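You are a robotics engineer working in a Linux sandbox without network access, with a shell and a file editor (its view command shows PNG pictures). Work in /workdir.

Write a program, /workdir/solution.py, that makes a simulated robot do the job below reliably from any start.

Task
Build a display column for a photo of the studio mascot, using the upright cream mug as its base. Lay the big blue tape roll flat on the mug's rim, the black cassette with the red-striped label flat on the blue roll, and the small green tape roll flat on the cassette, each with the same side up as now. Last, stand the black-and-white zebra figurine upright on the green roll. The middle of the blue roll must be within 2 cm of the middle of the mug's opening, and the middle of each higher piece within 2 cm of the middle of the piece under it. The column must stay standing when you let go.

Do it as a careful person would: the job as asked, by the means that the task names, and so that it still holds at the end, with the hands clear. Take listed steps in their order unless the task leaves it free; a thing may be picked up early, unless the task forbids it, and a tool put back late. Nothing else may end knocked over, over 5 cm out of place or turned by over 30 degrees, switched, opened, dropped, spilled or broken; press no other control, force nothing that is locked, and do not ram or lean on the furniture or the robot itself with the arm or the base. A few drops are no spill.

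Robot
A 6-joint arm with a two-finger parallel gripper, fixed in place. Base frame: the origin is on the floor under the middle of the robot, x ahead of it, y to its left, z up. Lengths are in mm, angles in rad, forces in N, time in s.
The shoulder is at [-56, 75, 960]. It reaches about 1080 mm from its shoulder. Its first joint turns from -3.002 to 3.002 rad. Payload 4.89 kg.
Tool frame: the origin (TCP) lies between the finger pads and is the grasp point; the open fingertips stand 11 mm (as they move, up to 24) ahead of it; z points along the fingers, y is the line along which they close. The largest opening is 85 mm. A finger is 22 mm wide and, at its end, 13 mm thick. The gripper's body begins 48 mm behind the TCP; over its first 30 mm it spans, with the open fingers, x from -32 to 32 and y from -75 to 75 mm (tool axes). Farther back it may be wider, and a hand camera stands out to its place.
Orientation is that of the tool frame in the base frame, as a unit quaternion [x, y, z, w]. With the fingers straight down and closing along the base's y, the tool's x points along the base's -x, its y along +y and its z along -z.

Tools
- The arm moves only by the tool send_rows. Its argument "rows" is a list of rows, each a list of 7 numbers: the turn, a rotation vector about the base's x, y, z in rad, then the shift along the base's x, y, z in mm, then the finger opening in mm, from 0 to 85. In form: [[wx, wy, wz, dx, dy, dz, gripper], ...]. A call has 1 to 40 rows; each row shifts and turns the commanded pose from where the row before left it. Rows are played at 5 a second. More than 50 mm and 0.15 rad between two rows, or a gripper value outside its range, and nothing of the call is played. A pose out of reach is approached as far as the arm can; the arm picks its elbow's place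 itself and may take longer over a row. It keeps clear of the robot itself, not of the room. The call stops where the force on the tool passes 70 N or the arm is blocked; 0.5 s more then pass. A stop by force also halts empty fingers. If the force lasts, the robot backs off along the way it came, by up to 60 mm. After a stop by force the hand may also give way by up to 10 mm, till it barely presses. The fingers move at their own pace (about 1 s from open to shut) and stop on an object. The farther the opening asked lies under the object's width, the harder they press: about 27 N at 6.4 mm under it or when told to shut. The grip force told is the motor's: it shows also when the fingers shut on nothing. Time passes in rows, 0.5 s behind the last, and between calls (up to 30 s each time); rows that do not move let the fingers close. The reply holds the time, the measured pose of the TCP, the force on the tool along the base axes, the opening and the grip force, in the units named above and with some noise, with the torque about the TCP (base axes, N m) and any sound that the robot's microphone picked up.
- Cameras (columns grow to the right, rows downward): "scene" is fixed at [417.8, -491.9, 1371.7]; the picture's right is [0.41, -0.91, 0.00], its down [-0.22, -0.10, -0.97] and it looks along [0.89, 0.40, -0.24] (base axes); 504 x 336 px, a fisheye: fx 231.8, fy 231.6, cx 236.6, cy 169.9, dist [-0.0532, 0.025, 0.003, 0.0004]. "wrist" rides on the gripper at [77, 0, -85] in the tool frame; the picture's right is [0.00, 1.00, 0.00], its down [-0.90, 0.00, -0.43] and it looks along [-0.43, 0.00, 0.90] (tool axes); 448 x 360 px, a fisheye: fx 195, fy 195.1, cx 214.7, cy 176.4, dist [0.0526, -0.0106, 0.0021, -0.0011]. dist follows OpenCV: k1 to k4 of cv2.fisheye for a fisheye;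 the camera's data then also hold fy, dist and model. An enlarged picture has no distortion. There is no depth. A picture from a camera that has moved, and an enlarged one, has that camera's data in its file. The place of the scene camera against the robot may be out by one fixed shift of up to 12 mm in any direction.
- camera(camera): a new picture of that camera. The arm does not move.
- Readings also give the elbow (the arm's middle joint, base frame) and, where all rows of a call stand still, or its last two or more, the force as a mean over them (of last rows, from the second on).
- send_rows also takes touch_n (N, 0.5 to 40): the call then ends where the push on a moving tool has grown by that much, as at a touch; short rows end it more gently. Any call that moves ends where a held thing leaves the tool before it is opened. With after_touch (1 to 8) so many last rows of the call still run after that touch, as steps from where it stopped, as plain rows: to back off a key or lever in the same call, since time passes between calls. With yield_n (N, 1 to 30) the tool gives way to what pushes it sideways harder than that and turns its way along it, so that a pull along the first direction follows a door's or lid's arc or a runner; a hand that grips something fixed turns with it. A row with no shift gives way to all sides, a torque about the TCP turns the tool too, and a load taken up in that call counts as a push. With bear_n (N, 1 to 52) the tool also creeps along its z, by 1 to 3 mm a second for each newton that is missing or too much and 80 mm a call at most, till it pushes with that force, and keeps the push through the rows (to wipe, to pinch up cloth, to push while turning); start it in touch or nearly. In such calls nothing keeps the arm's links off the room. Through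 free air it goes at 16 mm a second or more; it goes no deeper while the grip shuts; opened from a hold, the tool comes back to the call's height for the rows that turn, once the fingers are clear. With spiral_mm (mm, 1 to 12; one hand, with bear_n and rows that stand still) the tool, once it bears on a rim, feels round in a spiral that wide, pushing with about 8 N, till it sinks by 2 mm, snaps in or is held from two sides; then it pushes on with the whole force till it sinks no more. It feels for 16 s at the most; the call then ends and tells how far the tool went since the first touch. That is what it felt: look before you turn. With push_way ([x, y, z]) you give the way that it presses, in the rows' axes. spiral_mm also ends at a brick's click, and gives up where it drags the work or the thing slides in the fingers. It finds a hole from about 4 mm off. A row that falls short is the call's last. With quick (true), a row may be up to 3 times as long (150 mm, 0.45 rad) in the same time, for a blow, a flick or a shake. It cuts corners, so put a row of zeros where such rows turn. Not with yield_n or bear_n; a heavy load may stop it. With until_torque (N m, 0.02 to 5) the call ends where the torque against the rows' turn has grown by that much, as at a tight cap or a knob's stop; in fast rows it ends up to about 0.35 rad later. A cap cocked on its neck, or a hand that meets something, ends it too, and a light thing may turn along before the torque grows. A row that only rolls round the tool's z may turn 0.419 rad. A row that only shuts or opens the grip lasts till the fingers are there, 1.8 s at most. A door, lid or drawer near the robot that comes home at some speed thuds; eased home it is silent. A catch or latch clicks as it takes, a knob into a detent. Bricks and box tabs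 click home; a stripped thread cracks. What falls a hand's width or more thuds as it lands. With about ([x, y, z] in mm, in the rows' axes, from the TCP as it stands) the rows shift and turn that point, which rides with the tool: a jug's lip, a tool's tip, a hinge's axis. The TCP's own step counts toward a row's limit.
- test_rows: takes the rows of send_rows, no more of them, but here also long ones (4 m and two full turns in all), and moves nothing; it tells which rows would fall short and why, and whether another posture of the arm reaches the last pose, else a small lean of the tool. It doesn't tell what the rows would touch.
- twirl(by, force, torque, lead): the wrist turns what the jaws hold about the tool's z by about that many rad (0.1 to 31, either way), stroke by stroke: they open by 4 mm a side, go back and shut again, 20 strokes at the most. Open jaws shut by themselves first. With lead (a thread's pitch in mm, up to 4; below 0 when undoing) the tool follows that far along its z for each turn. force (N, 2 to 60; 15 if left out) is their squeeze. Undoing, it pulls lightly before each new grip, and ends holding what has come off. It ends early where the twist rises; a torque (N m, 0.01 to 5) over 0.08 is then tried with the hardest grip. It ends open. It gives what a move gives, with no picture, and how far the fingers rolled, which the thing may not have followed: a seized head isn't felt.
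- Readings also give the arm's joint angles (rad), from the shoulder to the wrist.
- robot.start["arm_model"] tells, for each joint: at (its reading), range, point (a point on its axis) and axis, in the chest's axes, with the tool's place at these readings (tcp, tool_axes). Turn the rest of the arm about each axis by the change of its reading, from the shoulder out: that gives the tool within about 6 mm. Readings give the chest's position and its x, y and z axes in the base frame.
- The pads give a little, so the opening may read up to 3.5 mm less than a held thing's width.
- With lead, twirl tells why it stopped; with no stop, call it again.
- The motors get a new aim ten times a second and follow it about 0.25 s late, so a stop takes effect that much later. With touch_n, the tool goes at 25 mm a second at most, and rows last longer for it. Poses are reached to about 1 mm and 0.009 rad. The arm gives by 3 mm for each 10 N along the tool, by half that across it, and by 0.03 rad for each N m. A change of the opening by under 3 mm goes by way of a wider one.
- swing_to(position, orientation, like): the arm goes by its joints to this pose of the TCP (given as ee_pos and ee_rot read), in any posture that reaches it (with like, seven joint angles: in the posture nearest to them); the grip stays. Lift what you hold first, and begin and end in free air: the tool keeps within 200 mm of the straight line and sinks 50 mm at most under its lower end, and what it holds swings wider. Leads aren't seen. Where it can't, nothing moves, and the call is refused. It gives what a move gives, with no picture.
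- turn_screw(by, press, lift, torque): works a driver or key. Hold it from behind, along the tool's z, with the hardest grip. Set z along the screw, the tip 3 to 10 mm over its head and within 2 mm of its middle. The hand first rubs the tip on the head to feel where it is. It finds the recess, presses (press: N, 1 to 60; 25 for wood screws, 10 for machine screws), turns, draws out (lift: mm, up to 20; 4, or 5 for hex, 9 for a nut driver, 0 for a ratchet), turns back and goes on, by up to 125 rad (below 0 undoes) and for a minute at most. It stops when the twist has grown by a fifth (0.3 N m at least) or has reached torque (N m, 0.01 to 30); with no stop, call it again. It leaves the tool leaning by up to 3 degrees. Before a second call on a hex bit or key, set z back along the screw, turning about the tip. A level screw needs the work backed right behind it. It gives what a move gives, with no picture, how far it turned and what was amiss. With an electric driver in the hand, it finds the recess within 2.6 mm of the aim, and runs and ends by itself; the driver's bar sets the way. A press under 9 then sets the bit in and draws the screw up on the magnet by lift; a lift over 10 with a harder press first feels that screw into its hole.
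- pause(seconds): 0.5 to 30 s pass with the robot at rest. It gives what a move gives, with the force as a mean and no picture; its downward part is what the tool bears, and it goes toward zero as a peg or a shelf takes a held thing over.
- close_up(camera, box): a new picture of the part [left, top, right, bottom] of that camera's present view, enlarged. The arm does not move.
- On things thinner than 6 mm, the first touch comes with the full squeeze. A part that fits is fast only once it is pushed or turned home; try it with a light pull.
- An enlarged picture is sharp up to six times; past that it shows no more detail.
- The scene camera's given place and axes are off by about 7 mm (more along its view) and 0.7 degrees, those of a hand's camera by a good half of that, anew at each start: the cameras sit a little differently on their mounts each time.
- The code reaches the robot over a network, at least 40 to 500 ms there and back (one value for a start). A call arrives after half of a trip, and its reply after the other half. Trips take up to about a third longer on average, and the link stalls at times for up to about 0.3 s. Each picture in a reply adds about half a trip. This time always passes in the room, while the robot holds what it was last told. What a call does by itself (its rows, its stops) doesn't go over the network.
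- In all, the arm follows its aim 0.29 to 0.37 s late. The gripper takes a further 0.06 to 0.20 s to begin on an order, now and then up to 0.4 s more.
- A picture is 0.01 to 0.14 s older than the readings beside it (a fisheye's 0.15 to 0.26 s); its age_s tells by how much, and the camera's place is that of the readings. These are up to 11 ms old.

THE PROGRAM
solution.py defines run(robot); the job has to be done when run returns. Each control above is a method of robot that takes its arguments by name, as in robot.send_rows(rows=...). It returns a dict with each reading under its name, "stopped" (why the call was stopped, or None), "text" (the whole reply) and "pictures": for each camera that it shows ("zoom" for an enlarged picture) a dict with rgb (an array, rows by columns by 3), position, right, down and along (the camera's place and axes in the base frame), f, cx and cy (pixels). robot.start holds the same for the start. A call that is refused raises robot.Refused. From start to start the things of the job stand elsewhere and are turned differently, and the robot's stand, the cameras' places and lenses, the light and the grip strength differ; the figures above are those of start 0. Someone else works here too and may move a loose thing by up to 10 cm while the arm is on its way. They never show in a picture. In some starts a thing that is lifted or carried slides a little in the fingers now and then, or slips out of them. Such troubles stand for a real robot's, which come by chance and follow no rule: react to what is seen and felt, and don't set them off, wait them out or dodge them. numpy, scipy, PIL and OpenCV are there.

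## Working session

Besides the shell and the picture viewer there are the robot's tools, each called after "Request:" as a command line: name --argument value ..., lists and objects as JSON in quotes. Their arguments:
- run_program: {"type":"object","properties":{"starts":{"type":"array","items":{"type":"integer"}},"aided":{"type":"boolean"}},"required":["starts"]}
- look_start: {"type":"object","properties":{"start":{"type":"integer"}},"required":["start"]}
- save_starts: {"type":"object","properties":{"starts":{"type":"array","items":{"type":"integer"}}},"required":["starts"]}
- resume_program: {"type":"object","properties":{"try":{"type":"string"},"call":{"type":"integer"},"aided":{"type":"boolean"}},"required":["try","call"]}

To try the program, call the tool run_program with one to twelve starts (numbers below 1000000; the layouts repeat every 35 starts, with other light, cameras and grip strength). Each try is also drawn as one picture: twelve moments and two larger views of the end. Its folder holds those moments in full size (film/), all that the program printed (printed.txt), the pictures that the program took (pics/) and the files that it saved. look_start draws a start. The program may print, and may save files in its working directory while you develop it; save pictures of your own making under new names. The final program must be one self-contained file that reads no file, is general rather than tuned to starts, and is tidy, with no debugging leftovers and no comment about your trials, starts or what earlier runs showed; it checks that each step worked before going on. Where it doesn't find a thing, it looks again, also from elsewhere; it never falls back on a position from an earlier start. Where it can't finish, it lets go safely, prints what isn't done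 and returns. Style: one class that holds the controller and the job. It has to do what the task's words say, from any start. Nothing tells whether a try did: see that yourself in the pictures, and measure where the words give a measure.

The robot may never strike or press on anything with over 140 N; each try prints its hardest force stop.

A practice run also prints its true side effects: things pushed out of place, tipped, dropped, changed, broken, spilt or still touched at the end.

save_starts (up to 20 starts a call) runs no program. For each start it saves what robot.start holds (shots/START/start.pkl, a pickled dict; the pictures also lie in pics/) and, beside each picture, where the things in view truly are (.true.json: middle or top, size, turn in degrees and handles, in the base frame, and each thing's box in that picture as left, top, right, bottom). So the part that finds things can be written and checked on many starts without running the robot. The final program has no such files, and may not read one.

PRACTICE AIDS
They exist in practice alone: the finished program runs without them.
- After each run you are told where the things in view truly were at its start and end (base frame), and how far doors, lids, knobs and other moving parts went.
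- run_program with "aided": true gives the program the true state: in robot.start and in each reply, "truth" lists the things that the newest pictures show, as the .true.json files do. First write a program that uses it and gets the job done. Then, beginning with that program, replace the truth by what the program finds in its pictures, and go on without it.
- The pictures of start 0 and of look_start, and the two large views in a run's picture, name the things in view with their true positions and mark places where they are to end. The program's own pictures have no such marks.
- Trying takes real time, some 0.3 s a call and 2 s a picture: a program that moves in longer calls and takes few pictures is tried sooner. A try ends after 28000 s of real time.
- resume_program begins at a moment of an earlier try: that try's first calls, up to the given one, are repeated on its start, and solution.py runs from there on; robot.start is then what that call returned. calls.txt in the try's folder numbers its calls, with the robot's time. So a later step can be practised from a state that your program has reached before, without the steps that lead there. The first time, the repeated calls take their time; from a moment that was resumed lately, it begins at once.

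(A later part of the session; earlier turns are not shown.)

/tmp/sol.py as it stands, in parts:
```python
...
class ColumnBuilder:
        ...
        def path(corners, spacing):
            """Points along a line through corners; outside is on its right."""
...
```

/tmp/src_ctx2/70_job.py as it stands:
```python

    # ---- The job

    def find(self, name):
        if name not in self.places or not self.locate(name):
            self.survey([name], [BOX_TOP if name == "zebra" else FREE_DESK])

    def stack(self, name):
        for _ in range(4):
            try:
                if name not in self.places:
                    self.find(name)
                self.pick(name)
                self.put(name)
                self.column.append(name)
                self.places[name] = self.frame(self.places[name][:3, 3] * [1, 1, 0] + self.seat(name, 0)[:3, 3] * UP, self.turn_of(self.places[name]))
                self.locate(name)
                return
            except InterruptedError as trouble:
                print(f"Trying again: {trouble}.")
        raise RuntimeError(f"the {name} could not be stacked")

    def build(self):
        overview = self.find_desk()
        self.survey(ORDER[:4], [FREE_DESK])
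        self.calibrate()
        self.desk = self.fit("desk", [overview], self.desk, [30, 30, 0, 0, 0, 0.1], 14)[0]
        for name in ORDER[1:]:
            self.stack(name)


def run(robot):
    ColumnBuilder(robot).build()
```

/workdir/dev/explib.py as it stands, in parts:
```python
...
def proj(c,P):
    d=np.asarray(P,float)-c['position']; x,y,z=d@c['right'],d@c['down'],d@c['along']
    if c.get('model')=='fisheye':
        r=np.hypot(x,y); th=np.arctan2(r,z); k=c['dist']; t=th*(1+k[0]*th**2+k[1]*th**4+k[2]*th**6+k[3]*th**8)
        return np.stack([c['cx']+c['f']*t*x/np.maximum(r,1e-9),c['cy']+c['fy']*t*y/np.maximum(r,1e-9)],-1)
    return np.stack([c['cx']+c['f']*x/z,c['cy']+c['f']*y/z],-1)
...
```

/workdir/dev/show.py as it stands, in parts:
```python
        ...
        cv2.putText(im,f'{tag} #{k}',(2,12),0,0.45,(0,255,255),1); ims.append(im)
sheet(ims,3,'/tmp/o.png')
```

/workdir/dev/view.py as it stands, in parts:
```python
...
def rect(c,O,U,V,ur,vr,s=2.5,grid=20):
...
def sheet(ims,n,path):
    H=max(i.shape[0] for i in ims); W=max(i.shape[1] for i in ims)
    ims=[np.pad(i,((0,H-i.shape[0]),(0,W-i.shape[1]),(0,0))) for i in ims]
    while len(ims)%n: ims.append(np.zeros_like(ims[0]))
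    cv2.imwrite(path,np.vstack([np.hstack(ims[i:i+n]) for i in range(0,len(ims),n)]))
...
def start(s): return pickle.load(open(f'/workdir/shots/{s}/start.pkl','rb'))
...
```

```bash
cd /workdir && cat src/55_looking.py src/70_job.py
```

```text
    # ---- Looking

    def glare(self, target, eyes):
        """How strongly the lamp shines back from a level face at the target into each eye, from 0 to 1."""
        mirrored = (target - self.apply(self.desk, LAMP)) * [1, 1, -1]
        rays = eyes - target
        angle = np.arccos(rays @ mirrored / np.linalg.norm(rays, axis=-1) / np.linalg.norm(mirrored))
        return np.clip(1.5 - angle / 0.35, 0, 1)

    def view(self, name, points, distances, earlier, slants=(0, 0.2, 0.4)):
        """Takes the camera to where it sees the points well, and otherwise than from the earlier tool poses.
        A slant is the angle between the fingers and the line of sight. What the hand holds stays level."""
        target = points.mean(0)
        if self.held:
            headings, slants, distances = self.grid(np.arange(24) * np.pi / 12, [-0.1], np.add(distances, 40)).T
            poses = self.frame(0 * UP, headings) @ np.linalg.inv(self.held[1])
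        else:
            headings, tilts, slants, distances = self.grid(np.arange(18) * np.pi / 9, (0, 0.3, 0.6), slants, distances).T
            poses = self.hand_pose(0 * UP, headings, tilts)
        rays = np.cos(slants)[:, None] * poses[:, :3, 2] - np.sin(slants)[:, None] * poses[:, :3, 0]
        eyes = target - distances[:, None] * rays
        poses[:, :3, 3] = eyes - poses[:, :3, :3] @ self.mount[:3, 3]
        steep = 0.9 if name == "zebra" else 0.1
        costs = np.abs(np.arccos(-rays[:, 2]) - steep) + 1.5 * self.glare(target, eyes) + distances / 400
        for pose in earlier:
            costs += 1.5 * np.maximum(poses[:, :3, 1] @ pose[:3, 1], 0) ** 2
        numbers, costs = self.rank(poses[:, None], costs, least=14)
        some = points[::len(points) // 12 + 1]
        costs = costs[:60] + [3 * self.hidden(eye, some, (name, "desk"), False).mean() for eye in eyes[numbers[:60]]]
        arrived = self.go_to_any(poses[numbers[costs.argsort()]]) is not None
        earlier.append(self.tool())
        return arrived

    def around(self, pose, reach, step, turns):
        """Level poses on a square grid about a pose."""
        steps = np.arange(-(reach // step), reach // step + 1) * step
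        x, y, turn = self.grid(steps, steps, turns).T
        return self.frame(pose[:3, 3] + np.stack([x, y, 0 * x], -1), self.turn_of(pose) + turn)

    def turns(self, name, reach=np.pi):
        """The turns at which to look for a thing, up to reach either way."""
        step = TURN_STEP.get(name, 9)
        return np.arange(-(reach // step), reach // step + 1) * step

    def is_good(self, name, fit):
        _, share, count = fit
        return share > 0.65 and count > 35 if name == "zebra" else share > 0.55 and count > 0.15 * len(self.marks[name])

    def believe(self, name, fit):
        """Takes a fit for the thing's place if it is a good one."""
        if self.is_good(name, fit):
            self.places[name] = fit[0]
        return self.is_good(name, fit)

    def observe(self, name, reach=14, freedom=ON_TABLE):
        """Measures a thing from where the hand is, if it lies within reach of where it is thought to be.
        Returns the picture in which it was found."""
        pose = self.places[name]
        picture = self.look_closely(self.apply(pose, self.outline(name, reach)))
        near = reach < 30
        poses = self.around(pose, reach, 2 if near else 3.5, self.turns(name, 0.3 if near else np.pi))
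        return picture if self.believe(name, self.search(name, picture, poses, 2 if near else 3, freedom)) else None

    def scan(self, names, spots):
        """Looks for things at all the spots from where the hand is, a patch at a time. Returns each one's best fit."""
        fits = {name: [] for name in names}
        patches = np.unique((spots - spots.min(0)) // 240, axis=0, return_inverse=True)[1].ravel()
        for patch in range(patches.max() + 1):
            some = spots[patches == patch]
            corners = self.apply(self.desk, self.grid(*zip(some.min(0) - [45, 45, 0], some.max(0) + [45, 45, 90])))
            picture = self.look_closely(corners)
            for name in names:
                poses = self.desk @ self.frame(some[:, None], self.turns(name)).reshape(-1, 4, 4)
                fits[name].append(self.search(name, picture, poses, 3, ON_TABLE, tries=2))
        return {name: max(fits[name], key=lambda fit: (self.is_good(name, fit), fit[1])) for name in names}

    def survey(self, names, areas):
        """Looks for things all over areas of the desk (x and y ranges, height), from one side after another."""
        missing, earlier = list(names), []
        for name in missing:
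            self.places.pop(name, None)
        for (xs, ys, height) in areas * 3:
            spots = self.grid(np.arange(*xs, 4), np.arange(*ys, 4), [height])
            spots = spots[self.gap(self.apply(self.desk, spots + 25 * UP)[:, None], 0, self.obstacles(ORDER), 20) > 15]
            if not self.view(missing[0], self.apply(self.desk, spots[::97]), (380, 460, 650), earlier, (0.2, 0.35)):
                continue
            for name, fit in sorted(self.scan(missing, spots).items(), key=lambda item: -item[1][1]):
                taken = any(np.linalg.norm((fit[0] - other)[:3, 3]) < 45 for other in self.places.values())
                if (fit[1] > 0.8 or not taken) and self.believe(name, fit):
                    missing.remove(name)
            if not missing:
                return
        raise RuntimeError(f"the {missing[0]} was not found")

    def locate(self, name):
        """Goes where a thing is well seen and measures it; looks farther afield if it has been moved."""
        earlier = []
        for _ in range(4):
            pose = self.places[name]
            self.view(name, self.apply(pose, self.outline(name, levels=(1,))), (170, 210, 260, 340), earlier)
            if self.observe(name):
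                return True
            if self.observe(name, 130):
                earlier = []
        return False

    def find(self, name):
        """Measures a thing where it was last seen, or else searches for it."""
        if name not in self.places or not self.locate(name):
            self.survey([name], [BOX_TOP, BOX_TOP, SHELF_TOP, FREE_DESK] if name == "zebra" else [FREE_DESK])

    def find_desk(self):
        """Draws the hand back and looks round for the blue roll, then for the desk under it."""
        picture = self.prepare(self.robot.start["pictures"]["wrist"])
        towards = self.tool()[:3, 3] - self.base
        for aside in (0, 0, 0.5, -0.5, 1, -1, 1.6, -1.6, 0):
            roll, share, count = self.sight_roll(picture)
            if share > 0.45 and count > 25:
                towards, aside = roll[:3, 3] - self.base, aside / 4
            heading = np.clip(np.arctan2(towards[1], towards[0]) + aside, -1.8, 1.8)
            goal = self.inverse(self.lookout(heading))[0]
            self.send(self.forward(self.joint_line(self.joints(), goal, 36))[0], settle=3)
            picture = self.look()
            roll, share, count = self.sight_roll(picture)
            if share > 0.45 and count > 25:
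                desk, share, count = self.sight_desk(picture, roll[:3, 3])
                if share > 0.6 and count > 34:
                    self.desk = desk
                    return picture
        raise RuntimeError("the desk with the blue roll was not found")

    def calibrate(self):
        """Finds the camera's true seat from views of the blue roll, near and far and from several sides."""
        name, pictures, earlier = "blue roll", [], []
        views = [((330, 380), (0, 0.1)), ((150, 180), (0.4, 0.5)), ((300, 350), (0.4, 0.5)), ((170, 210), (0, 0.1))]
        for distances, slants in views * 3:
            before = self.places[name]
            self.view(name, self.apply(before, self.outline(name, levels=(1,))), distances, earlier[-3:], slants)
            earlier.append(self.tool())
            picture = self.observe(name, 26, LOOSE)
            if picture:
                pictures.append(picture)
                self.places[name] = self.frame([*self.places[name][:2, 3], DESK_TOP])
            else:
                self.survey([name], [FREE_DESK])
            if len(pictures) >= 4:
                self.mount_error = np.zeros(6)
                self.places[name] = self.fit(name, pictures[-4:], self.places[name], ON_TABLE, 14, calibrate=True)[0]
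                fit = self.fit(name, pictures[-4:], self.places[name], ON_TABLE, calibrate=True)
                if fit[1] > 0.8 and self.believe(name, fit):
                    return
                self.mount_error = np.zeros(6)
        raise RuntimeError("the hand camera's seat could not be measured")

    # ---- The job

    def off_seat(self, name):
        """How far a piece is from where it belongs on the column."""
        place = self.places[name]
        return np.linalg.norm((place - self.seat(name, self.turn_of(place)))[:3, 3])

    def column_stayed(self):
        """Whether the column is seen, from where the hand is, to stand where it was last measured."""
        for name in reversed(self.column):
            before = self.places[name]
            picture = self.look_closely(self.apply(before, self.outline(name, 14)))
            place, share, count = self.fit(name, [picture], before, ON_TABLE)
            if share > 0.6 and count > 11:
                return self.apart(name, before, place) < 6
        return False

    def check_column(self):
        """Goes and measures the column's top. Returns whether all that was stacked is still there."""
        count = len(self.column)
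        while len(self.column) > 1:
            *lower, name = self.column
            before = self.places[name]
            if self.locate(name):
                for other in lower:
                    self.places[other] = self.shifted(self.places[other], (self.places[name] - before)[:3, 3])
                return len(self.column) == count
            del self.places[self.column.pop()]
        self.find("mug")
        return count == 1

    def stack(self, name):
        """Gets the next piece onto the column, from wherever it is."""
        if self.held and self.held[0] != name:
            self.set_aside()
        if not self.held:
            self.find(name)
            if self.off_seat(name) > TOLERANCE:
                self.pick(name)
        if self.held:
            self.put()
            self.find(name)
        if self.off_seat(name) > TOLERANCE:
            raise InterruptedError(f"the {name} is {self.off_seat(name):.0f} mm off its seat")
        self.column.append(name)

    def build(self):
        overview = self.find_desk()
        self.survey(ORDER[:4], [FREE_DESK])
        self.calibrate()
        self.desk = self.fit("desk", [overview], self.desk, [30, 30, 0, 0, 0, 0.1], 14)[0]
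        troubles = 0
        while len(self.column) < len(ORDER):
            try:
                self.stack(ORDER[len(self.column)])
                if len(self.column) == len(ORDER):
                    self.check_column()
            except InterruptedError as trouble:
                troubles += 1
                if troubles > 12:
                    raise
                print(f"Trying again: {trouble}.")

    def stand_clear(self):
        """Puts down what the hand may still hold and draws it back."""
        if self.held:
            self.set_aside()
        if self.desk is not None:
            heading = self.turn_of(self.desk)
            self.go_to_any([self.lookout(heading + aside) for aside in (0, 0.4, -0.4)])

    def work(self):
        for step in (self.build, self.stand_clear):
            try:
                step()
            except (RuntimeError, InterruptedError, self.robot.Refused) as trouble:
                print(f"Stopped: {trouble}.")
        missing = ORDER[len(self.column):]
        print(f"Not done: {', '.join(missing)} not on the column." if missing else "The column stands.")


def run(robot):
    ColumnBuilder(robot).work()
```

```bash
cd /workdir && cat src/60_handling.py; cat dev/x_log.py dev/summ.py dev/view.py
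```

```text
    # ---- Picking up and putting down

    def grasps(self, name):
        """Groups of ways to hold a piece: the width between the pads, tool poses in the piece's frame, their costs."""
        def pinch(width, point, heading, tilt, depth):
            poses = self.hand_pose(point, heading, tilt)
            return self.shifted(poses, (depth - self.tip_length(width))[:, None] * poses[:, :3, 2])

        if name == "zebra":
            heading, tilt, depth = self.grid((0, np.pi), np.arange(0, 0.7, 0.15), [11]).T
            yield 34, pinch(34, [0, 0, 50], heading, tilt, depth), tilt + heading / 3
            heading, tilt, depth = self.grid(np.radians(np.arange(-125, 126, 5)), (1.13, 1.25), (12, 9, 6, 4)).T
            neck = np.outer(1.5 + depth * np.cos(tilt) + 11 * np.sin(tilt), UP)
            under_nose = np.maximum(np.abs(heading) - 1.2, 0) * (1 + 2 * np.cos(tilt))
            yield 44, pinch(44, neck, heading, tilt, depth), np.abs(np.abs(heading) - 1.2) + under_nose + 20 / depth
            return
        all_round = np.arange(36) * np.pi / 18
        width, lowest, choices = {
            "blue roll": (19, 4, (all_round, (0, 0.12), [0], (-47.3, 47.3))),
            "cassette": (64, 1.8, ((0, np.pi), np.arange(-0.3, 0.91, 0.1), (-24, -12, 0, 12, 24), [0])),
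            "green roll": (62, 1.8, (all_round, np.arange(0, 0.91, 0.1), [0], [0])),
        }[name]
        heading, tilt, ahead, aside = self.grid(*choices).T
        tips = np.stack([ahead + 10 * np.sin(tilt), aside, lowest + 11 * np.abs(np.sin(tilt))], -1)
        tips = self.apply(self.frame(0 * UP, heading), tips[:, None])[:, 0]
        yield width, pinch(width, tips, heading, tilt, 0 * tilt), 1.2 * np.abs(tilt) + np.abs(ahead) / 15

    def backed(self, poses, *lengths):
        """For each tool pose, those that lie the lengths back along the fingers."""
        return poses[..., None, :, :] @ self.frame(-np.outer(lengths, UP))

    def withdrawn(self, poses, *lengths):
        """Like backed, but a flat hand draws back almost level, so that it does not lift what overhangs the fingers."""
        back = -poses[..., None, :3, 2].copy()
        back[..., 2] *= np.where(back[..., 2] < 0.55, 0.25, 1)
        return self.shifted(self.backed(poses, *np.zeros(len(lengths))), np.reshape(lengths, (-1, 1)) * back)

    def above(self, poses):
        return self.shifted(poses, self.desk[:3, :3] @ HOVER)

    def beneath(self, height):
        """The furniture and the things that reach no higher than a height."""
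        tops = {name: box[-1] for name, box in FURNITURE.items()}
        tops.update({name: pose[2, 3] + HEIGHT[name] for name, pose in self.places.items()})
        return [name for name, top in tops.items() if top < height + 3]

    def plan_grasp(self, name):
        """The grasps that are open as things stand, best first: cost, grasp, width and the opening to come with."""
        place, plans = self.places[name], []
        for (width, grasps, costs), spare in itertools.product(self.grasps(name), (24, 12)):
            ways = self.backed(place @ grasps, 65, 32, 0)
            ways = np.concatenate([ways, self.shifted(ways[:, ::2], 12 * UP)], 1)
            costs = costs + self.glare(place[:3, 3], (ways[:, 0] @ self.mount)[:, :3, 3]) + 30 / spare
            opening = min(width + spare, 85)
            numbers, costs = self.rank(ways, costs, opening, (name, *self.beneath(place[2, 3])))
            plans += [(cost, grasps[number], width, opening) for number, cost in zip(numbers, costs)]
        plans.sort(key=lambda plan: plan[0])
        return sorted(self.with_putting(name, plans[:200]), key=lambda plan: plan[0]) if plans else []

    def with_putting(self, name, plans):
        """Adds to the plans' costs how tight it will be to set the piece on the column with their grasps."""
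        seats = self.seat(name, np.arange(12) * np.pi / 6)
        tools = (seats @ np.array([plan[1] for plan in plans])[:, None]).reshape(-1, 4, 4)
        numbers, costs = self.rank_puts(name, tools, plans[0][2], seats[0, 2, 3])
        tightness = np.full(len(plans), 6.0)
        np.minimum.at(tightness, numbers // len(seats), costs - costs.min(initial=6))
        return [(cost + more, *rest) for (cost, *rest), more in zip(plans, tightness)]

    def clearings(self, name):
        """Shifts that take a piece along the desk to where there is room to grip it, best first."""
        middle = self.places[name][:3, 3] + 10 * UP
        radius = np.linalg.norm(self.outline(name)[:, :2], axis=1).max()
        spots = self.apply(self.desk, self.grid(np.arange(70, 280, 25), np.arange(-600, -60, 25), [middle[2]]))
        others = self.obstacles((name, "desk"))
        paths = middle + np.linspace(0, 1, 20)[:, None] * (spots - middle)[:, None]
        free = self.gap(paths, 0, others, 100) > min(radius + 8, self.gap(paths[:1, :1], 0, others, 100)[0] - 1)
        room = self.gap(spots[:, None] + np.outer((0, 80, 160), UP), 0, others, radius + 50)
        costs = 0.12 * np.linalg.norm(spots - middle, axis=1) - room
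        return (spots - middle)[free][costs[free].argsort()]

    def plan_pull(self, name):
        """Ways for the shut fingertips to hook into a roll and draw it out, best first, and the wrist's posture."""
        headings = self.turn_of(self.desk) + np.radians(np.arange(-70, 71, 10))
        heading, tilt, spin = self.grid(headings, np.radians(np.arange(28, 69, 4)), np.arange(16) * np.pi / 8).T
        hooks, parts = self.hand_pose(0 * UP, heading, tilt) @ self.frame(0 * UP, spin), self.hand_parts(0)
        tips = self.apply(hooks, [[0, 0, self.tip_length(0) - 4]])[:, 0]
        tips[:, 2] = self.apply(hooks, np.concatenate(parts[:4]))[..., 2].min(1)
        hooks = self.shifted(hooks, self.places[name][:3, 3] + (HEIGHT[name] - 5) * UP - tips)
        beside = self.gap(self.apply(hooks, np.concatenate(parts[4:10])), 0, self.solids(name, self.places[name]), 5)
        costs = 0.5 * tilt + 0.2 * (5 - beside) + self.random.uniform(0, 0.2, len(hooks))
        back = -self.frame(0 * UP, heading)[:, :3, 0]
        entry = [70 * back + 15 * UP, 35 * back + 10 * UP, 3 * back + 9 * UP, 0 * UP]
        for shift, (least, posture) in itertools.product(self.clearings(name)[:16:3], ((10, 1), (4, -1), (4, 1))):
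            steps = entry + [shift / 3, shift * 2 / 3, shift, shift + 25 * UP]
            ways = np.stack([self.shifted(hooks, step) for step in steps], 1)[beside > -1]
            numbers = self.rank(ways, costs[beside > -1], 0, (name, "desk"), least, posture)[0]
            if len(numbers):
                return ways[numbers], posture
        return np.zeros((0, 1, 4, 4)), 1

    def pull_out(self, name):
        """Draws a roll out of a place where it cannot be gripped."""
        before = self.places[name]
        ways, posture = self.plan_pull(name)
        self.set_grip(0)
        number = self.go_to_any(ways[:, 0], posture)
        if number is None:
            raise RuntimeError(f"there is no room to get at the {name}")
        if not self.observe(name) or self.apart(name, before, self.places[name]) > 8:
            raise InterruptedError(f"the {name} was not where it had been seen")
        entry, *inward, hook, _, _, end, clear = self.shifted(ways[number], (self.places[name] - before)[:3, 3])
        if any(self.slide(pose, step=4, touch_n=4) for pose in inward):
            self.send([*self.line(self.tool(), inward[0], 4), *self.line(inward[0], entry, 4)])
            raise InterruptedError(f"the hand met something on its way to the {name}")
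        self.slide(hook, step=1.5, touch_n=2.5)
        stopped = self.slide(self.shifted(end, max(self.tool()[2, 3] - hook[2, 3], 0) * UP), step=4, touch_n=8)
        self.places[name] = self.shifted(self.places[name], (self.tool() - hook)[:3, 3] * [0.95, 0.95, 0])
        self.slide(self.shifted(self.tool(), 9 * UP) if stopped else clear, step=4, touch_n=8)

    def approach(self, name):
        """Brings the open fingers up to a piece. Returns the grasp and the width for which they stand ready."""
        for _ in range(4):
            before, plans = self.places[name], self.plan_grasp(name)
            if name.endswith("roll") and (not plans or plans[0][0] > 4):
                self.pull_out(name)
                self.find(name)
                before, plans = self.places[name], self.plan_grasp(name)
            number = self.go_to_any([self.backed(before @ plan[1], 65)[0] for plan in plans[:8]])
            if number is None:
                distance = np.linalg.norm(before[:3, 3] - self.base)
                raise RuntimeError(f"the hand cannot reach the {name}, {distance:.0f} mm from the shoulder")
            _, grasp, width, opening = plans[number]
            self.set_grip(opening)
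            if not self.observe(name):
                self.find(name)
            elif self.apart(name, before, self.places[name]) < 5:
                return grasp, width
        raise InterruptedError(f"the {name} could not be measured from close by")

    def pick(self, name):
        """Grips a piece and lifts it clear."""
        grasp, width = self.approach(name)
        before, entry, opening = self.places[name], self.tool(), self.grip
        stopped = (self.slide(self.backed(before @ grasp, 40)[0], step=8)
                   or self.slide(self.backed(before @ grasp, 4)[0], step=4, touch_n=5))
        if stopped or not self.observe(name) or self.apart(name, before, self.places[name]) > 5:
            self.slide(entry, step=6)
            raise InterruptedError(f"the {name} was not between the fingers")
        self.slide(self.places[name] @ grasp, step=3, exact=True)
        self.set_grip(width + 7)
        self.set_grip(0)
        self.width = self.reading["opening"]
        if abs(self.width - width) > 7:
            self.set_grip(opening)
            self.slide(entry, step=6)
            raise InterruptedError(f"the fingers did not close on the {name}")
        self.held = name, np.linalg.inv(self.tool()) @ self.places.pop(name)
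        lifted = self.shifted(self.tool(), 12 * UP)
        self.send([*self.line(self.tool(), lifted, 4), *self.line(lifted, self.backed(lifted, 30)[0], 8)])
        self.check_hold()

    def check_hold(self):
        """Measures how the piece sits in the fingers now. Returns whether it was seen there."""
        name, offset = self.held
        pose = self.tool() @ offset
        picture = self.look_closely(self.apply(pose, self.outline(name, 12)))
        fit = self.fit(name, [picture], pose, IN_HAND, 3)
        if fit[1] < 0.88:
            steps, turns = np.arange(-12, 13, 1.5), np.linspace(-0.5, 0.5, 21) / (4 if name == "zebra" else 1)
            slides = self.nudge(self.grid(steps, [0], steps, [0], turns, [0]))
            slides = slides[self.apply(self.tool() @ slides, [0 * UP])[:, 0, 2] < self.tool()[2, 3] + 3]
            other = self.search(name, picture, self.tool() @ slides @ offset, 2, IN_HAND)
            fit = other if other[1] > fit[1] + 0.05 else fit
        if self.is_good(name, fit):
            self.held = name, np.linalg.inv(self.tool()) @ fit[0]
        return self.is_good(name, fit)

    def rank_puts(self, name, tools, width, height):
        """Ranks tool poses at which to set a piece down at a height: come from above, let go, draw back."""
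        ways = np.concatenate([self.above(tools)[:, None], self.withdrawn(tools, 0, 30, 60)], 1)
        return self.rank(ways, np.zeros(len(ways)), min(width + 14, 85), (name, *self.beneath(height)))

    def plan_put(self, seats):
        """The numbers of the seats on which the held piece can be set down, best first."""
        return self.rank_puts(self.held[0], seats @ np.linalg.inv(self.held[1]), self.width, seats[0, 2, 3])[0]

    def hover(self, seats):
        """Takes the held piece to just above the best of the seats. Returns that seat, if there is room at any."""
        seats = seats[self.plan_put(seats)]
        number = self.go_to_any(self.above(seats) @ np.linalg.inv(self.held[1]))
        return None if number is None else seats[number]

    def lower(self, seat):
        """Sets the held piece on a seat by touch and lets go. If it does not rest there level, lifts it again.
        Returns whether it has let go."""
        name = self.held[0]
        self.check_hold()
        if not len(self.plan_put(seat[None])):
            return False
        pose = seat @ np.linalg.inv(self.held[1])
        self.slide(self.above(pose), step=8)
        touched = (self.slide(self.shifted(pose, 4 * UP), step=3, exact=True, touch_n=3)
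                   or self.slide(self.shifted(self.tool(), -11 * UP), step=0.6, touch_n=2.5, settle=0))
        self.check_hold()
        rest = np.linalg.solve(seat, self.tool() @ self.held[1])
        leeway = 3 if seat[2, 3] < DESK_TOP + 1 else 1.7 if name == "zebra" else 1
        if not touched or np.hypot(*rest[:2, 3]) > 3.5 * leeway or abs(rest[2, 3]) > 5 * leeway or rest[2, 2] < np.cos(0.08 * leeway):
            self.send([self.shifted(pose, 4 * UP), *self.line(self.shifted(pose, 4 * UP), self.above(pose), 5)])
            return False
        self.held, self.places[name] = None, seat
        self.set_grip(min(self.width + 5, 85))
        self.set_grip(min(self.width + 14, 85))
        self.send(self.line(self.tool(), self.withdrawn(self.tool(), 60)[0], 6))
        return True

    def seat(self, name, turn):
        """Where a piece belongs on the column, at a turn. The zebra's head is ahead of its foot."""
        under = ORDER[ORDER.index(name) - 1]
        top = self.places[under][:3, 3] + HEIGHT[under] * UP
        return self.frame(top, turn) @ self.frame([-3 * (name == "zebra"), 0, 0])

    def put(self):
        """Sets the held piece on top of the column."""
        name = self.held[0]
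        for attempt in range(5):
            if not self.check_column():
                raise InterruptedError("the column has lost a piece")
            self.check_hold()
            seat = self.hover(self.seat(name, np.arange(36) * np.pi / 18))
            if seat is None:
                break
            if (self.column_stayed() or attempt % 2) and self.lower(seat):
                return
        self.set_aside()
        raise InterruptedError(f"held like that, the {name} could not be set on the {self.column[-1]}")

    def set_aside(self):
        """Sets the held piece on a free part of the desk."""
        spots = self.apply(self.desk, self.grid(np.arange(65, 230, 20), np.arange(-600, -64, 20), [DESK_TOP]))
        room = self.gap((spots + 8 * UP)[:, None], 0, self.obstacles(["desk"]), 110)
        spots = spots[room > room.max() - 15]
        seats = self.frame(spots[:, None], np.arange(12) * np.pi / 6).reshape(-1, 4, 4)
        for _ in range(3):
            seat = self.hover(seats)
            if seat is not None and self.lower(seat):
                return
        raise RuntimeError(f"the {self.held[0]} could not be set down on the desk")
import pickle,time,traceback
_NAMES={'mug':'mug','masking tape':'blue roll','cassette':'cassette','insulating tape':'green roll','zebra figurine':'zebra'}
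def _truepose(t):
    n=_NAMES[t['name']]; a=np.radians(t['yaw']); p=np.array(t['centre'],float); p[2]=t['foot_top_z'][0]
    if n=='mug': p[:2]-=19*np.array([np.cos(a),np.sin(a)])
    if n=='zebra': a+=np.pi; p[:2]-=12.5*np.array([np.cos(a),np.sin(a)])
    return ColumnBuilder.frame(p,a)
class _Spy:
    def __init__(s,r): s._r=r; s.start=r.start; s.Refused=r.Refused; s.truth={}; s.n=0; s.clock=0; s.notes=[]; s.take(r.start)
    def take(s,x):
        T=x.get('truth') or []
        if isinstance(T,dict): T=T.get('things',[])
        for t in T:
            if t['name'] in _NAMES: s.truth[_NAMES[t['name']]]=t
        s.clock=x.get('clock',s.clock)
    def __getattr__(s,k):
        def f(**kw):
            x=getattr(s._r,k)(**kw); s.n+=1; s.take(x)
            if x.get('stopped') and 'as much as was asked' not in x['stopped'] or 'out of reach' in x['text'] or 'thud' in x['text'] or 'sound' in x['text']: _say(s,'!!',k,x.get('stopped'),x.get('ee_pos'),x.get('opening'),x.get('wrist_force'),[l[:150] for l in x['text'].split('\n') if any(w in l for w in('reach','thud','sound','hear'))])
            elif x.get('stopped'): _say(s,'  touch',x.get('ee_pos'),x.get('wrist_force'),x.get('ft_torque'))
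            if k=='send_rows': s.notes.append((s.n,kw,{a:v for a,v in x.items() if a not in('pictures','truth')}))
            return x
        return f
def _deskerr(b,D,spy):
    t=spy.truth.get('zebra')
    return 'zebra at %s'%np.round((np.linalg.inv(D)@_truepose(t))[:2,3]-[328,-1077],1) if t else ''
def _say(spy,*a):
    with open('trace.txt','a') as f: print(spy.n,round(spy.clock),*a,file=f)
def _instrument(robot):
    spy=_Spy(robot); old=None
    if 'RESUME' in globals(): spy.start,old=pickle.load(open('/workdir/runs/%s/log.pkl'%RESUME[0],'rb'))[:2]; old=old[RESUME[1]]; spy.n=old['call']; spy.truth=old['truth']
    b=ColumnBuilder(spy); recs=[]
    if old: b.reading=dict(old['reading'],**robot.start); b.places=dict(old['places']); b.held=old['held']; b.column=list(old['column']); b.desk=old['desk']; b.mount_error=old['mount_error']; b.grip=old['grip']; b.width=old['width']
    pass; r1=lambda x:np.round(x,1).tolist()
    def state(): return dict(reading={k:v for k,v in b.reading.items() if k not in('pictures','truth')},places=dict(b.places),held=b.held,column=list(b.column),desk=b.desk,mount_error=b.mount_error.copy(),grip=b.grip,width=b.width,truth=dict(spy.truth),call=spy.n)
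    for m in('look','look_closely'):
        def w(*a,_f=getattr(b,m)):
            p=_f(*a); recs.append(dict(state(),pic={k:v for k,v in p.items() if k not in('colour','clear')},fits=[])); return p
        setattr(b,m,w)
    def fitlog(name,r):
        t=spy.truth.get(name); e=''
        if name=='desk': e=_deskerr(b,r[0],spy)
        if t and r[0] is not None: e='err %s tilt %s/%s'%(r1((r[0]-_truepose(t))[:3,3]),r1(np.degrees(np.arccos(min(r[0][2,2],1)))),t['tilt'])
        if recs: recs[-1]['fits'].append((name,r))
        if r[1]>0.5 or not quiet[0]: _say(spy,'  #%d'%(len(recs)-1),name,round(r[1],2),r[2],e)
    depth=[0]; quiet=[0]
    def scan(*a,_f=b.scan):
        quiet[0]=1; r=_f(*a); quiet[0]=0; return r
    b.scan=scan
    for m in('search','fit'):
        def w(name,*a,_f=getattr(b,m),**k):
            depth[0]+=1; r=_f(name,*a,**k); depth[0]-=1
            if not depth[0]: fitlog(name,r)
            return r
        setattr(b,m,w)
    for m in('pick','put','lower','calibrate','survey','find_desk','stack','locate','set_aside','check_column','column_stayed','hover','pull_out','flip_wrist','stand_clear'):
        if not hasattr(b,m): continue
        def w(*a,_f=getattr(b,m),_m=m,**k):
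            _say(spy,_m,*[x for x in a if isinstance(x,str)]); r=_f(*a,**k)
            if _m=='calibrate': _say(spy,' mount',r1(b.mount_error*[1,1,1,57,57,57]))
            if _m=='column_stayed' and not r: _say(spy,' NOT stayed')
            if _m=='lower': _say(spy,' ok' if r else ' NOT OK',b.reading['wrist_force'],b.reading['opening'])
            if _m=='pick': _say(spy,' held',b.reading['opening'],'tilt',r1(np.degrees(np.arccos(-b.tool()[2,2]))),r1(b.joints()))
            return r
        setattr(b,m,w)
    return spy,b,recs,state
def run(robot):
    spy,b,recs,state=_instrument(robot)
    try: _main(spy,b) if '_main' in globals() else b.work()
    except Exception: _say(spy,traceback.format_exc()); print(traceback.format_exc()[-300:])
    finally: pickle.dump((spy.start,recs),open('log.pkl','wb')); pickle.dump(spy.notes,open('notes.pkl','wb')); _say(spy,'end cpu',round(time.process_time()))
import sys,glob,re
for tag in sys.argv[1:]:
  for d in sorted(glob.glob(f'/workdir/runs/{tag}*')):
    try: L=open(d+'/trace.txt').read().split('\n')
    except: print(d,'no trace'); continue
    print('==',d.split('/')[-1],L[-2], '|', ' '.join(open(d+'/printed.txt').read().split('\n'))[-420:])
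    last=''; seen={}
    for l in L:
        if ' stack ' in l: last=l.split('stack ')[1]
        if '!!' in l or 'NOT OK' in l or 'set_aside' in l or 'Error' in l or (' survey' in l and last and last!='zebra'): 
            key=last+re.sub(r'[-\d. ,]','',l)[:40]; seen[key]=seen.get(key,0)+1
            if seen[key]<3: print('   ',last,':',re.sub(r'send_rows |; the commanded pose is now the measured one|, approached as far as the arm can','',l)[:150])
import numpy as np, pickle, cv2, sys
from scipy.spatial.transform import Rotation as Rot
sys.path.insert(0,'/workdir/dev')
from explib import proj
def load(run): return pickle.load(open(f'/workdir/runs/{run}/log.pkl','rb'))
def rect(c,O,U,V,ur,vr,s=2.5,grid=20):
    u=np.arange(ur[0],ur[1],1/s); v=np.arange(vr[0],vr[1],1/s)
    uu,vv=np.meshgrid(u,v); P=np.array(O,float)+uu[...,None]*np.array(U,float)+vv[...,None]*np.array(V,float)
    q=proj(c,P).astype(np.float32)
    im=cv2.remap(c['rgb'][...,::-1].copy(),q[...,0],q[...,1],cv2.INTER_CUBIC)
    if grid:
        ov=im.copy()
        for a in range(int(np.ceil(ur[0]/grid))*grid,int(ur[1]),grid):
            X=int((a-ur[0])*s); cv2.line(ov,(X,0),(X,im.shape[0]),(0,255,0),1)
        for a in range(int(np.ceil(vr[0]/grid))*grid,int(vr[1]),grid):
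            Y=int((a-vr[0])*s); cv2.line(ov,(0,Y),(im.shape[1],Y),(0,255,0),1)
        im=cv2.addWeighted(im,0.75,ov,0.25,0)
        for a in range(int(np.ceil(ur[0]/grid/2))*grid*2,int(ur[1]),grid*2): cv2.putText(im,str(a),(int((a-ur[0])*s),12),0,0.4,(0,255,255),1)
        for a in range(int(np.ceil(vr[0]/grid/2))*grid*2,int(vr[1]),grid*2): cv2.putText(im,str(a),(0,int((a-vr[0])*s)),0,0.4,(0,255,255),1)
    return im
def gam(im,g=0.6): return (255*(im/255.)**g).astype(np.uint8)
def sheet(ims,n,path):
    H=max(i.shape[0] for i in ims); W=max(i.shape[1] for i in ims)
    ims=[np.pad(i,((0,H-i.shape[0]),(0,W-i.shape[1]),(0,0))) for i in ims]
    while len(ims)%n: ims.append(np.zeros_like(ims[0]))
    cv2.imwrite(path,np.vstack([np.hstack(ims[i:i+n]) for i in range(0,len(ims),n)]))
def rays(c,uv):
    uv=np.atleast_2d(np.array(uv,float)); x=(uv[:,0]-c['cx'])/c['f']; y=(uv[:,1]-c['cy'])/c.get('fy',c['f'])
    if c.get('model')=='fisheye':
        t=np.hypot(x,y); th=t.copy(); k=c['dist']
        for i in range(10): th=t/(1+k[0]*th**2+k[1]*th**4+k[2]*th**6+k[3]*th**8)
        d=np.c_[np.sin(th)*x/t,np.sin(th)*y/t,np.cos(th)]
    else: d=np.c_[x,y,np.ones(len(x))]
    d=d@np.array([c['right'],c['down'],c['along']]); return d/np.linalg.norm(d,axis=1)[:,None]
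POSE=pickle.load(open('/workdir/pose.pkl','rb'))
def todesk(c,s):
    th,t=POSE[s]; R=Rot.from_euler('z',-th,degrees=True).as_matrix(); c=dict(c)
    c['position']=R@(c['position']-np.r_[t,0])
    for k in('right','down','along'): c[k]=R@c[k]
    return c
def start(s): return pickle.load(open(f'/workdir/shots/{s}/start.pkl','rb'))
def tri(obs):
    A=np.zeros((3,3));b=np.zeros(3)
    for c,uv in obs:
        d=rays(c,uv)[0]; M=np.eye(3)-np.outer(d,d); A+=M; b+=M@c['position']
    P=np.linalg.solve(A,b); return np.round(P),[round(float(np.linalg.norm(proj(c,P)-uv)),1) for c,uv in obs]
import types
def fake(S,st):
    return S.ColumnBuilder(types.SimpleNamespace(start=st))
def truedesk(s):
    th,t=POSE[s%35]; a=np.radians(th); M=np.eye(4); M[:2,:2]=[[np.cos(a),-np.sin(a)],[np.sin(a),np.cos(a)]]; M[:2,3]=t+M[:2,:2]@[450,650]; return M
import json
NAMES={'mug':'mug','masking tape':'blue roll','cassette':'cassette','insulating tape':'green roll','zebra figurine':'zebra'}
def truepose(t):
    n=NAMES[t['name']]; a=np.radians(t['yaw']); p=np.array(t['centre'],float); p[2]=t['foot_top_z'][0]
    if n=='mug': p[:2]-=19*np.array([np.cos(a),np.sin(a)])
    if n=='zebra': a+=np.pi; p[:2]-=12.5*np.array([np.cos(a),np.sin(a)])
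    M=np.eye(4); M[:2,:2]=[[np.cos(a),-np.sin(a)],[np.sin(a),np.cos(a)]]; M[:3,3]=p; return M
def truths(s):
    T={}
    for c in('scene','wrist'):
        for t in json.load(open(f'/workdir/shots/{s}/pics/000_{c}.true.json'))['things']:
            if t['name'] in NAMES: T[NAMES[t['name']]]=truepose(t)
    return T
def draw(b,name,pic,pose,reach=3,im=None,k=1):
    im=cv2.resize(pic['rgb'][...,::-1].copy(),None,fx=k,fy=k,interpolation=cv2.INTER_CUBIC) if im is None else im
    m=b.marks[name][b.showing(b.marks[name],pic,pose)]
    P=lambda u:tuple(int(round(x)) for x in (np.clip(u,-999,3000)+.5)*k-.5)
    for u in b.project(pic,b.apply(pose,m[:,0])): cv2.circle(im,P(u),1,(0,0,255),-1)
    if reach:
        for u in b.lens(pic,b.trace(name,pic,pose,reach)[1]): cv2.circle(im,P(u),1,(0,255,0),-1)
    return im
import glob
def run(tag,S):
    d=sorted(glob.glob(f'/workdir/runs/{tag}*'))[-1]; st,recs=pickle.load(open(d+'/log.pkl','rb')); b=fake(S,st); return b,recs
def restore(b,r):
    b.reading=r['reading']; b.places=dict(r['places']); b.held=r['held']; b.column=list(r['column']); b.desk=r['desk']; b.mount_error=r['mount_error'].copy(); b.grip=r['grip']; b.width=r.get('width',0)
    return b.prepare(r['pic'])
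def rect2(b,p,pose,z,R,s=5,grid=10):
    e=b.eye(p); c=dict(p,position=e[:3,3],right=e[:3,0],down=e[:3,1],along=e[:3,2])
    return rect(c,b.apply(pose,[0,0,z]),pose[:3,0],-pose[:3,1],(-R[0],R[0]),(-R[1],R[1]),s=s,grid=grid)
```

```bash
cd /workdir/dev && cat > /tmp/m1.py <<'E'
import sys; sys.path.insert(0,'/workdir/dev')
from view import *
import os
ims=[]
for s in range(35):
    if not os.path.exists(f'/workdir/shots/{s}/start.pkl'): print('no',s); continue
    st=start(s); c=st['pictures']['scene']
    P=np.array([[-100,-160,z] for z in (800,1000,1200,1400,1600)],float)
    q=proj(c,P); 
    d=P[2]-c['position']; 
    if (d@c['along'])>0 and 0<q[2][0]<504 and 0<q[2][1]<336: print(s,np.round(c['position']),np.round(q[[0,2,4]]).tolist(), np.round(st['chest position']), np.round(st['arm_model']['point'][0]))
E
python3 /tmp/m1.py
```

```text
4 [ 393. -487. 1523.] [[171.0, 211.0], [145.0, 125.0], [121.0, -17.0]] [ -0.  -0. 960.] [60.  0.  0.]
6 [ 387.  492. 1363.] [[162.0, 150.0], [144.0, 58.0], [133.0, -51.0]] [  0.   0. 960.] [60.  0.  0.]
8 [ 397. -494. 1518.] [[156.0, 109.0], [118.0, 31.0], [57.0, -116.0]] [ -0.   0. 960.] [60.  0.  0.]
11 [ 394. -492. 1519.] [[186.0, 141.0], [165.0, 56.0], [138.0, -86.0]] [  0.  -0. 960.] [60.  0.  0.]
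13 [  52. -641. 1359.] [[150.0, 136.0], [103.0, 25.0], [39.0, -181.0]] [ -0.  -0. 960.] [60.  0.  0.]
14 [ 396. -632. 1529.] [[142.0, 285.0], [113.0, 201.0], [95.0, 71.0]] [  0.  -0. 960.] [60.  0.  0.]
15 [ 227.  644. 1519.] [[423.0, 190.0], [489.0, 142.0], [589.0, 53.0]] [ -0.  -0. 960.] [60.  0.  0.]
16 [ 394.  637. 1522.] [[265.0, 140.0], [271.0, 66.0], [276.0, -26.0]] [  0.  -0. 960.] [60.  0.  0.]
19 [ 227.  489. 1361.] [[411.0, 196.0], [474.0, 109.0], [545.0, -34.0]] [  0.  -0. 960.] [60.  0.  0.]
20 [ 225.  481. 1372.] [[370.0, 293.0], [400.0, 189.0], [404.0, 55.0]] [ -0.   0. 960.] [60.  0.  0.]
24 [ 214.  636. 1523.] [[229.0, 166.0], [228.0, 87.0], [226.0, -13.0]] [ -0.  -0. 960.] [60.  0.  0.]
25 [ 393.  482. 1382.] [[296.0, 368.0], [302.0, 277.0], [300.0, 165.0]] [ -0.   0. 960.] [60.  0.  0.]
27 [  45. -633. 1526.] [[237.0, 273.0], [238.0, 183.0], [238.0, 17.0]] [ -0.  -0. 960.] [60.  0.  0.]
30 [ 227.  493. 1519.] [[407.0, 206.0], [477.0, 155.0], [592.0, 51.0]] [ -0.  -0. 960.] [60.  0.  0.]
33 [ 222.  480. 1374.] [[346.0, 308.0], [368.0, 205.0], [369.0, 74.0]] [  0.  -0. 960.] [60.  0.  0.]
```

```bash
cd /workdir/dev && cat > /tmp/m2.py <<'E'
import sys; sys.path.insert(0,'/workdir/dev')
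from view import *
# rectified views onto the vertical plane through the guess
ims=[]
G=np.array([-100,-160,0.])
for s in (14,25,27,20,4,33):
    c=start(s)['pictures']['scene']
    d=(G-c['position'])*[1,1,0]; d/=np.linalg.norm(d); U=np.cross(d,[0,0,1])
    im=rect(c,G,U,[0,0,-1],(-260,260),(-1900,-700),s=0.62,grid=50)
    cv2.putText(im,f'{s} U={U[:2].round(2)}',(60,30),0,0.5,(0,0,255),1)
    ims.append(im)
sheet(ims,6,'/tmp/o.png')
E
python3 /tmp/m2.py
```

```text
(no output)
```

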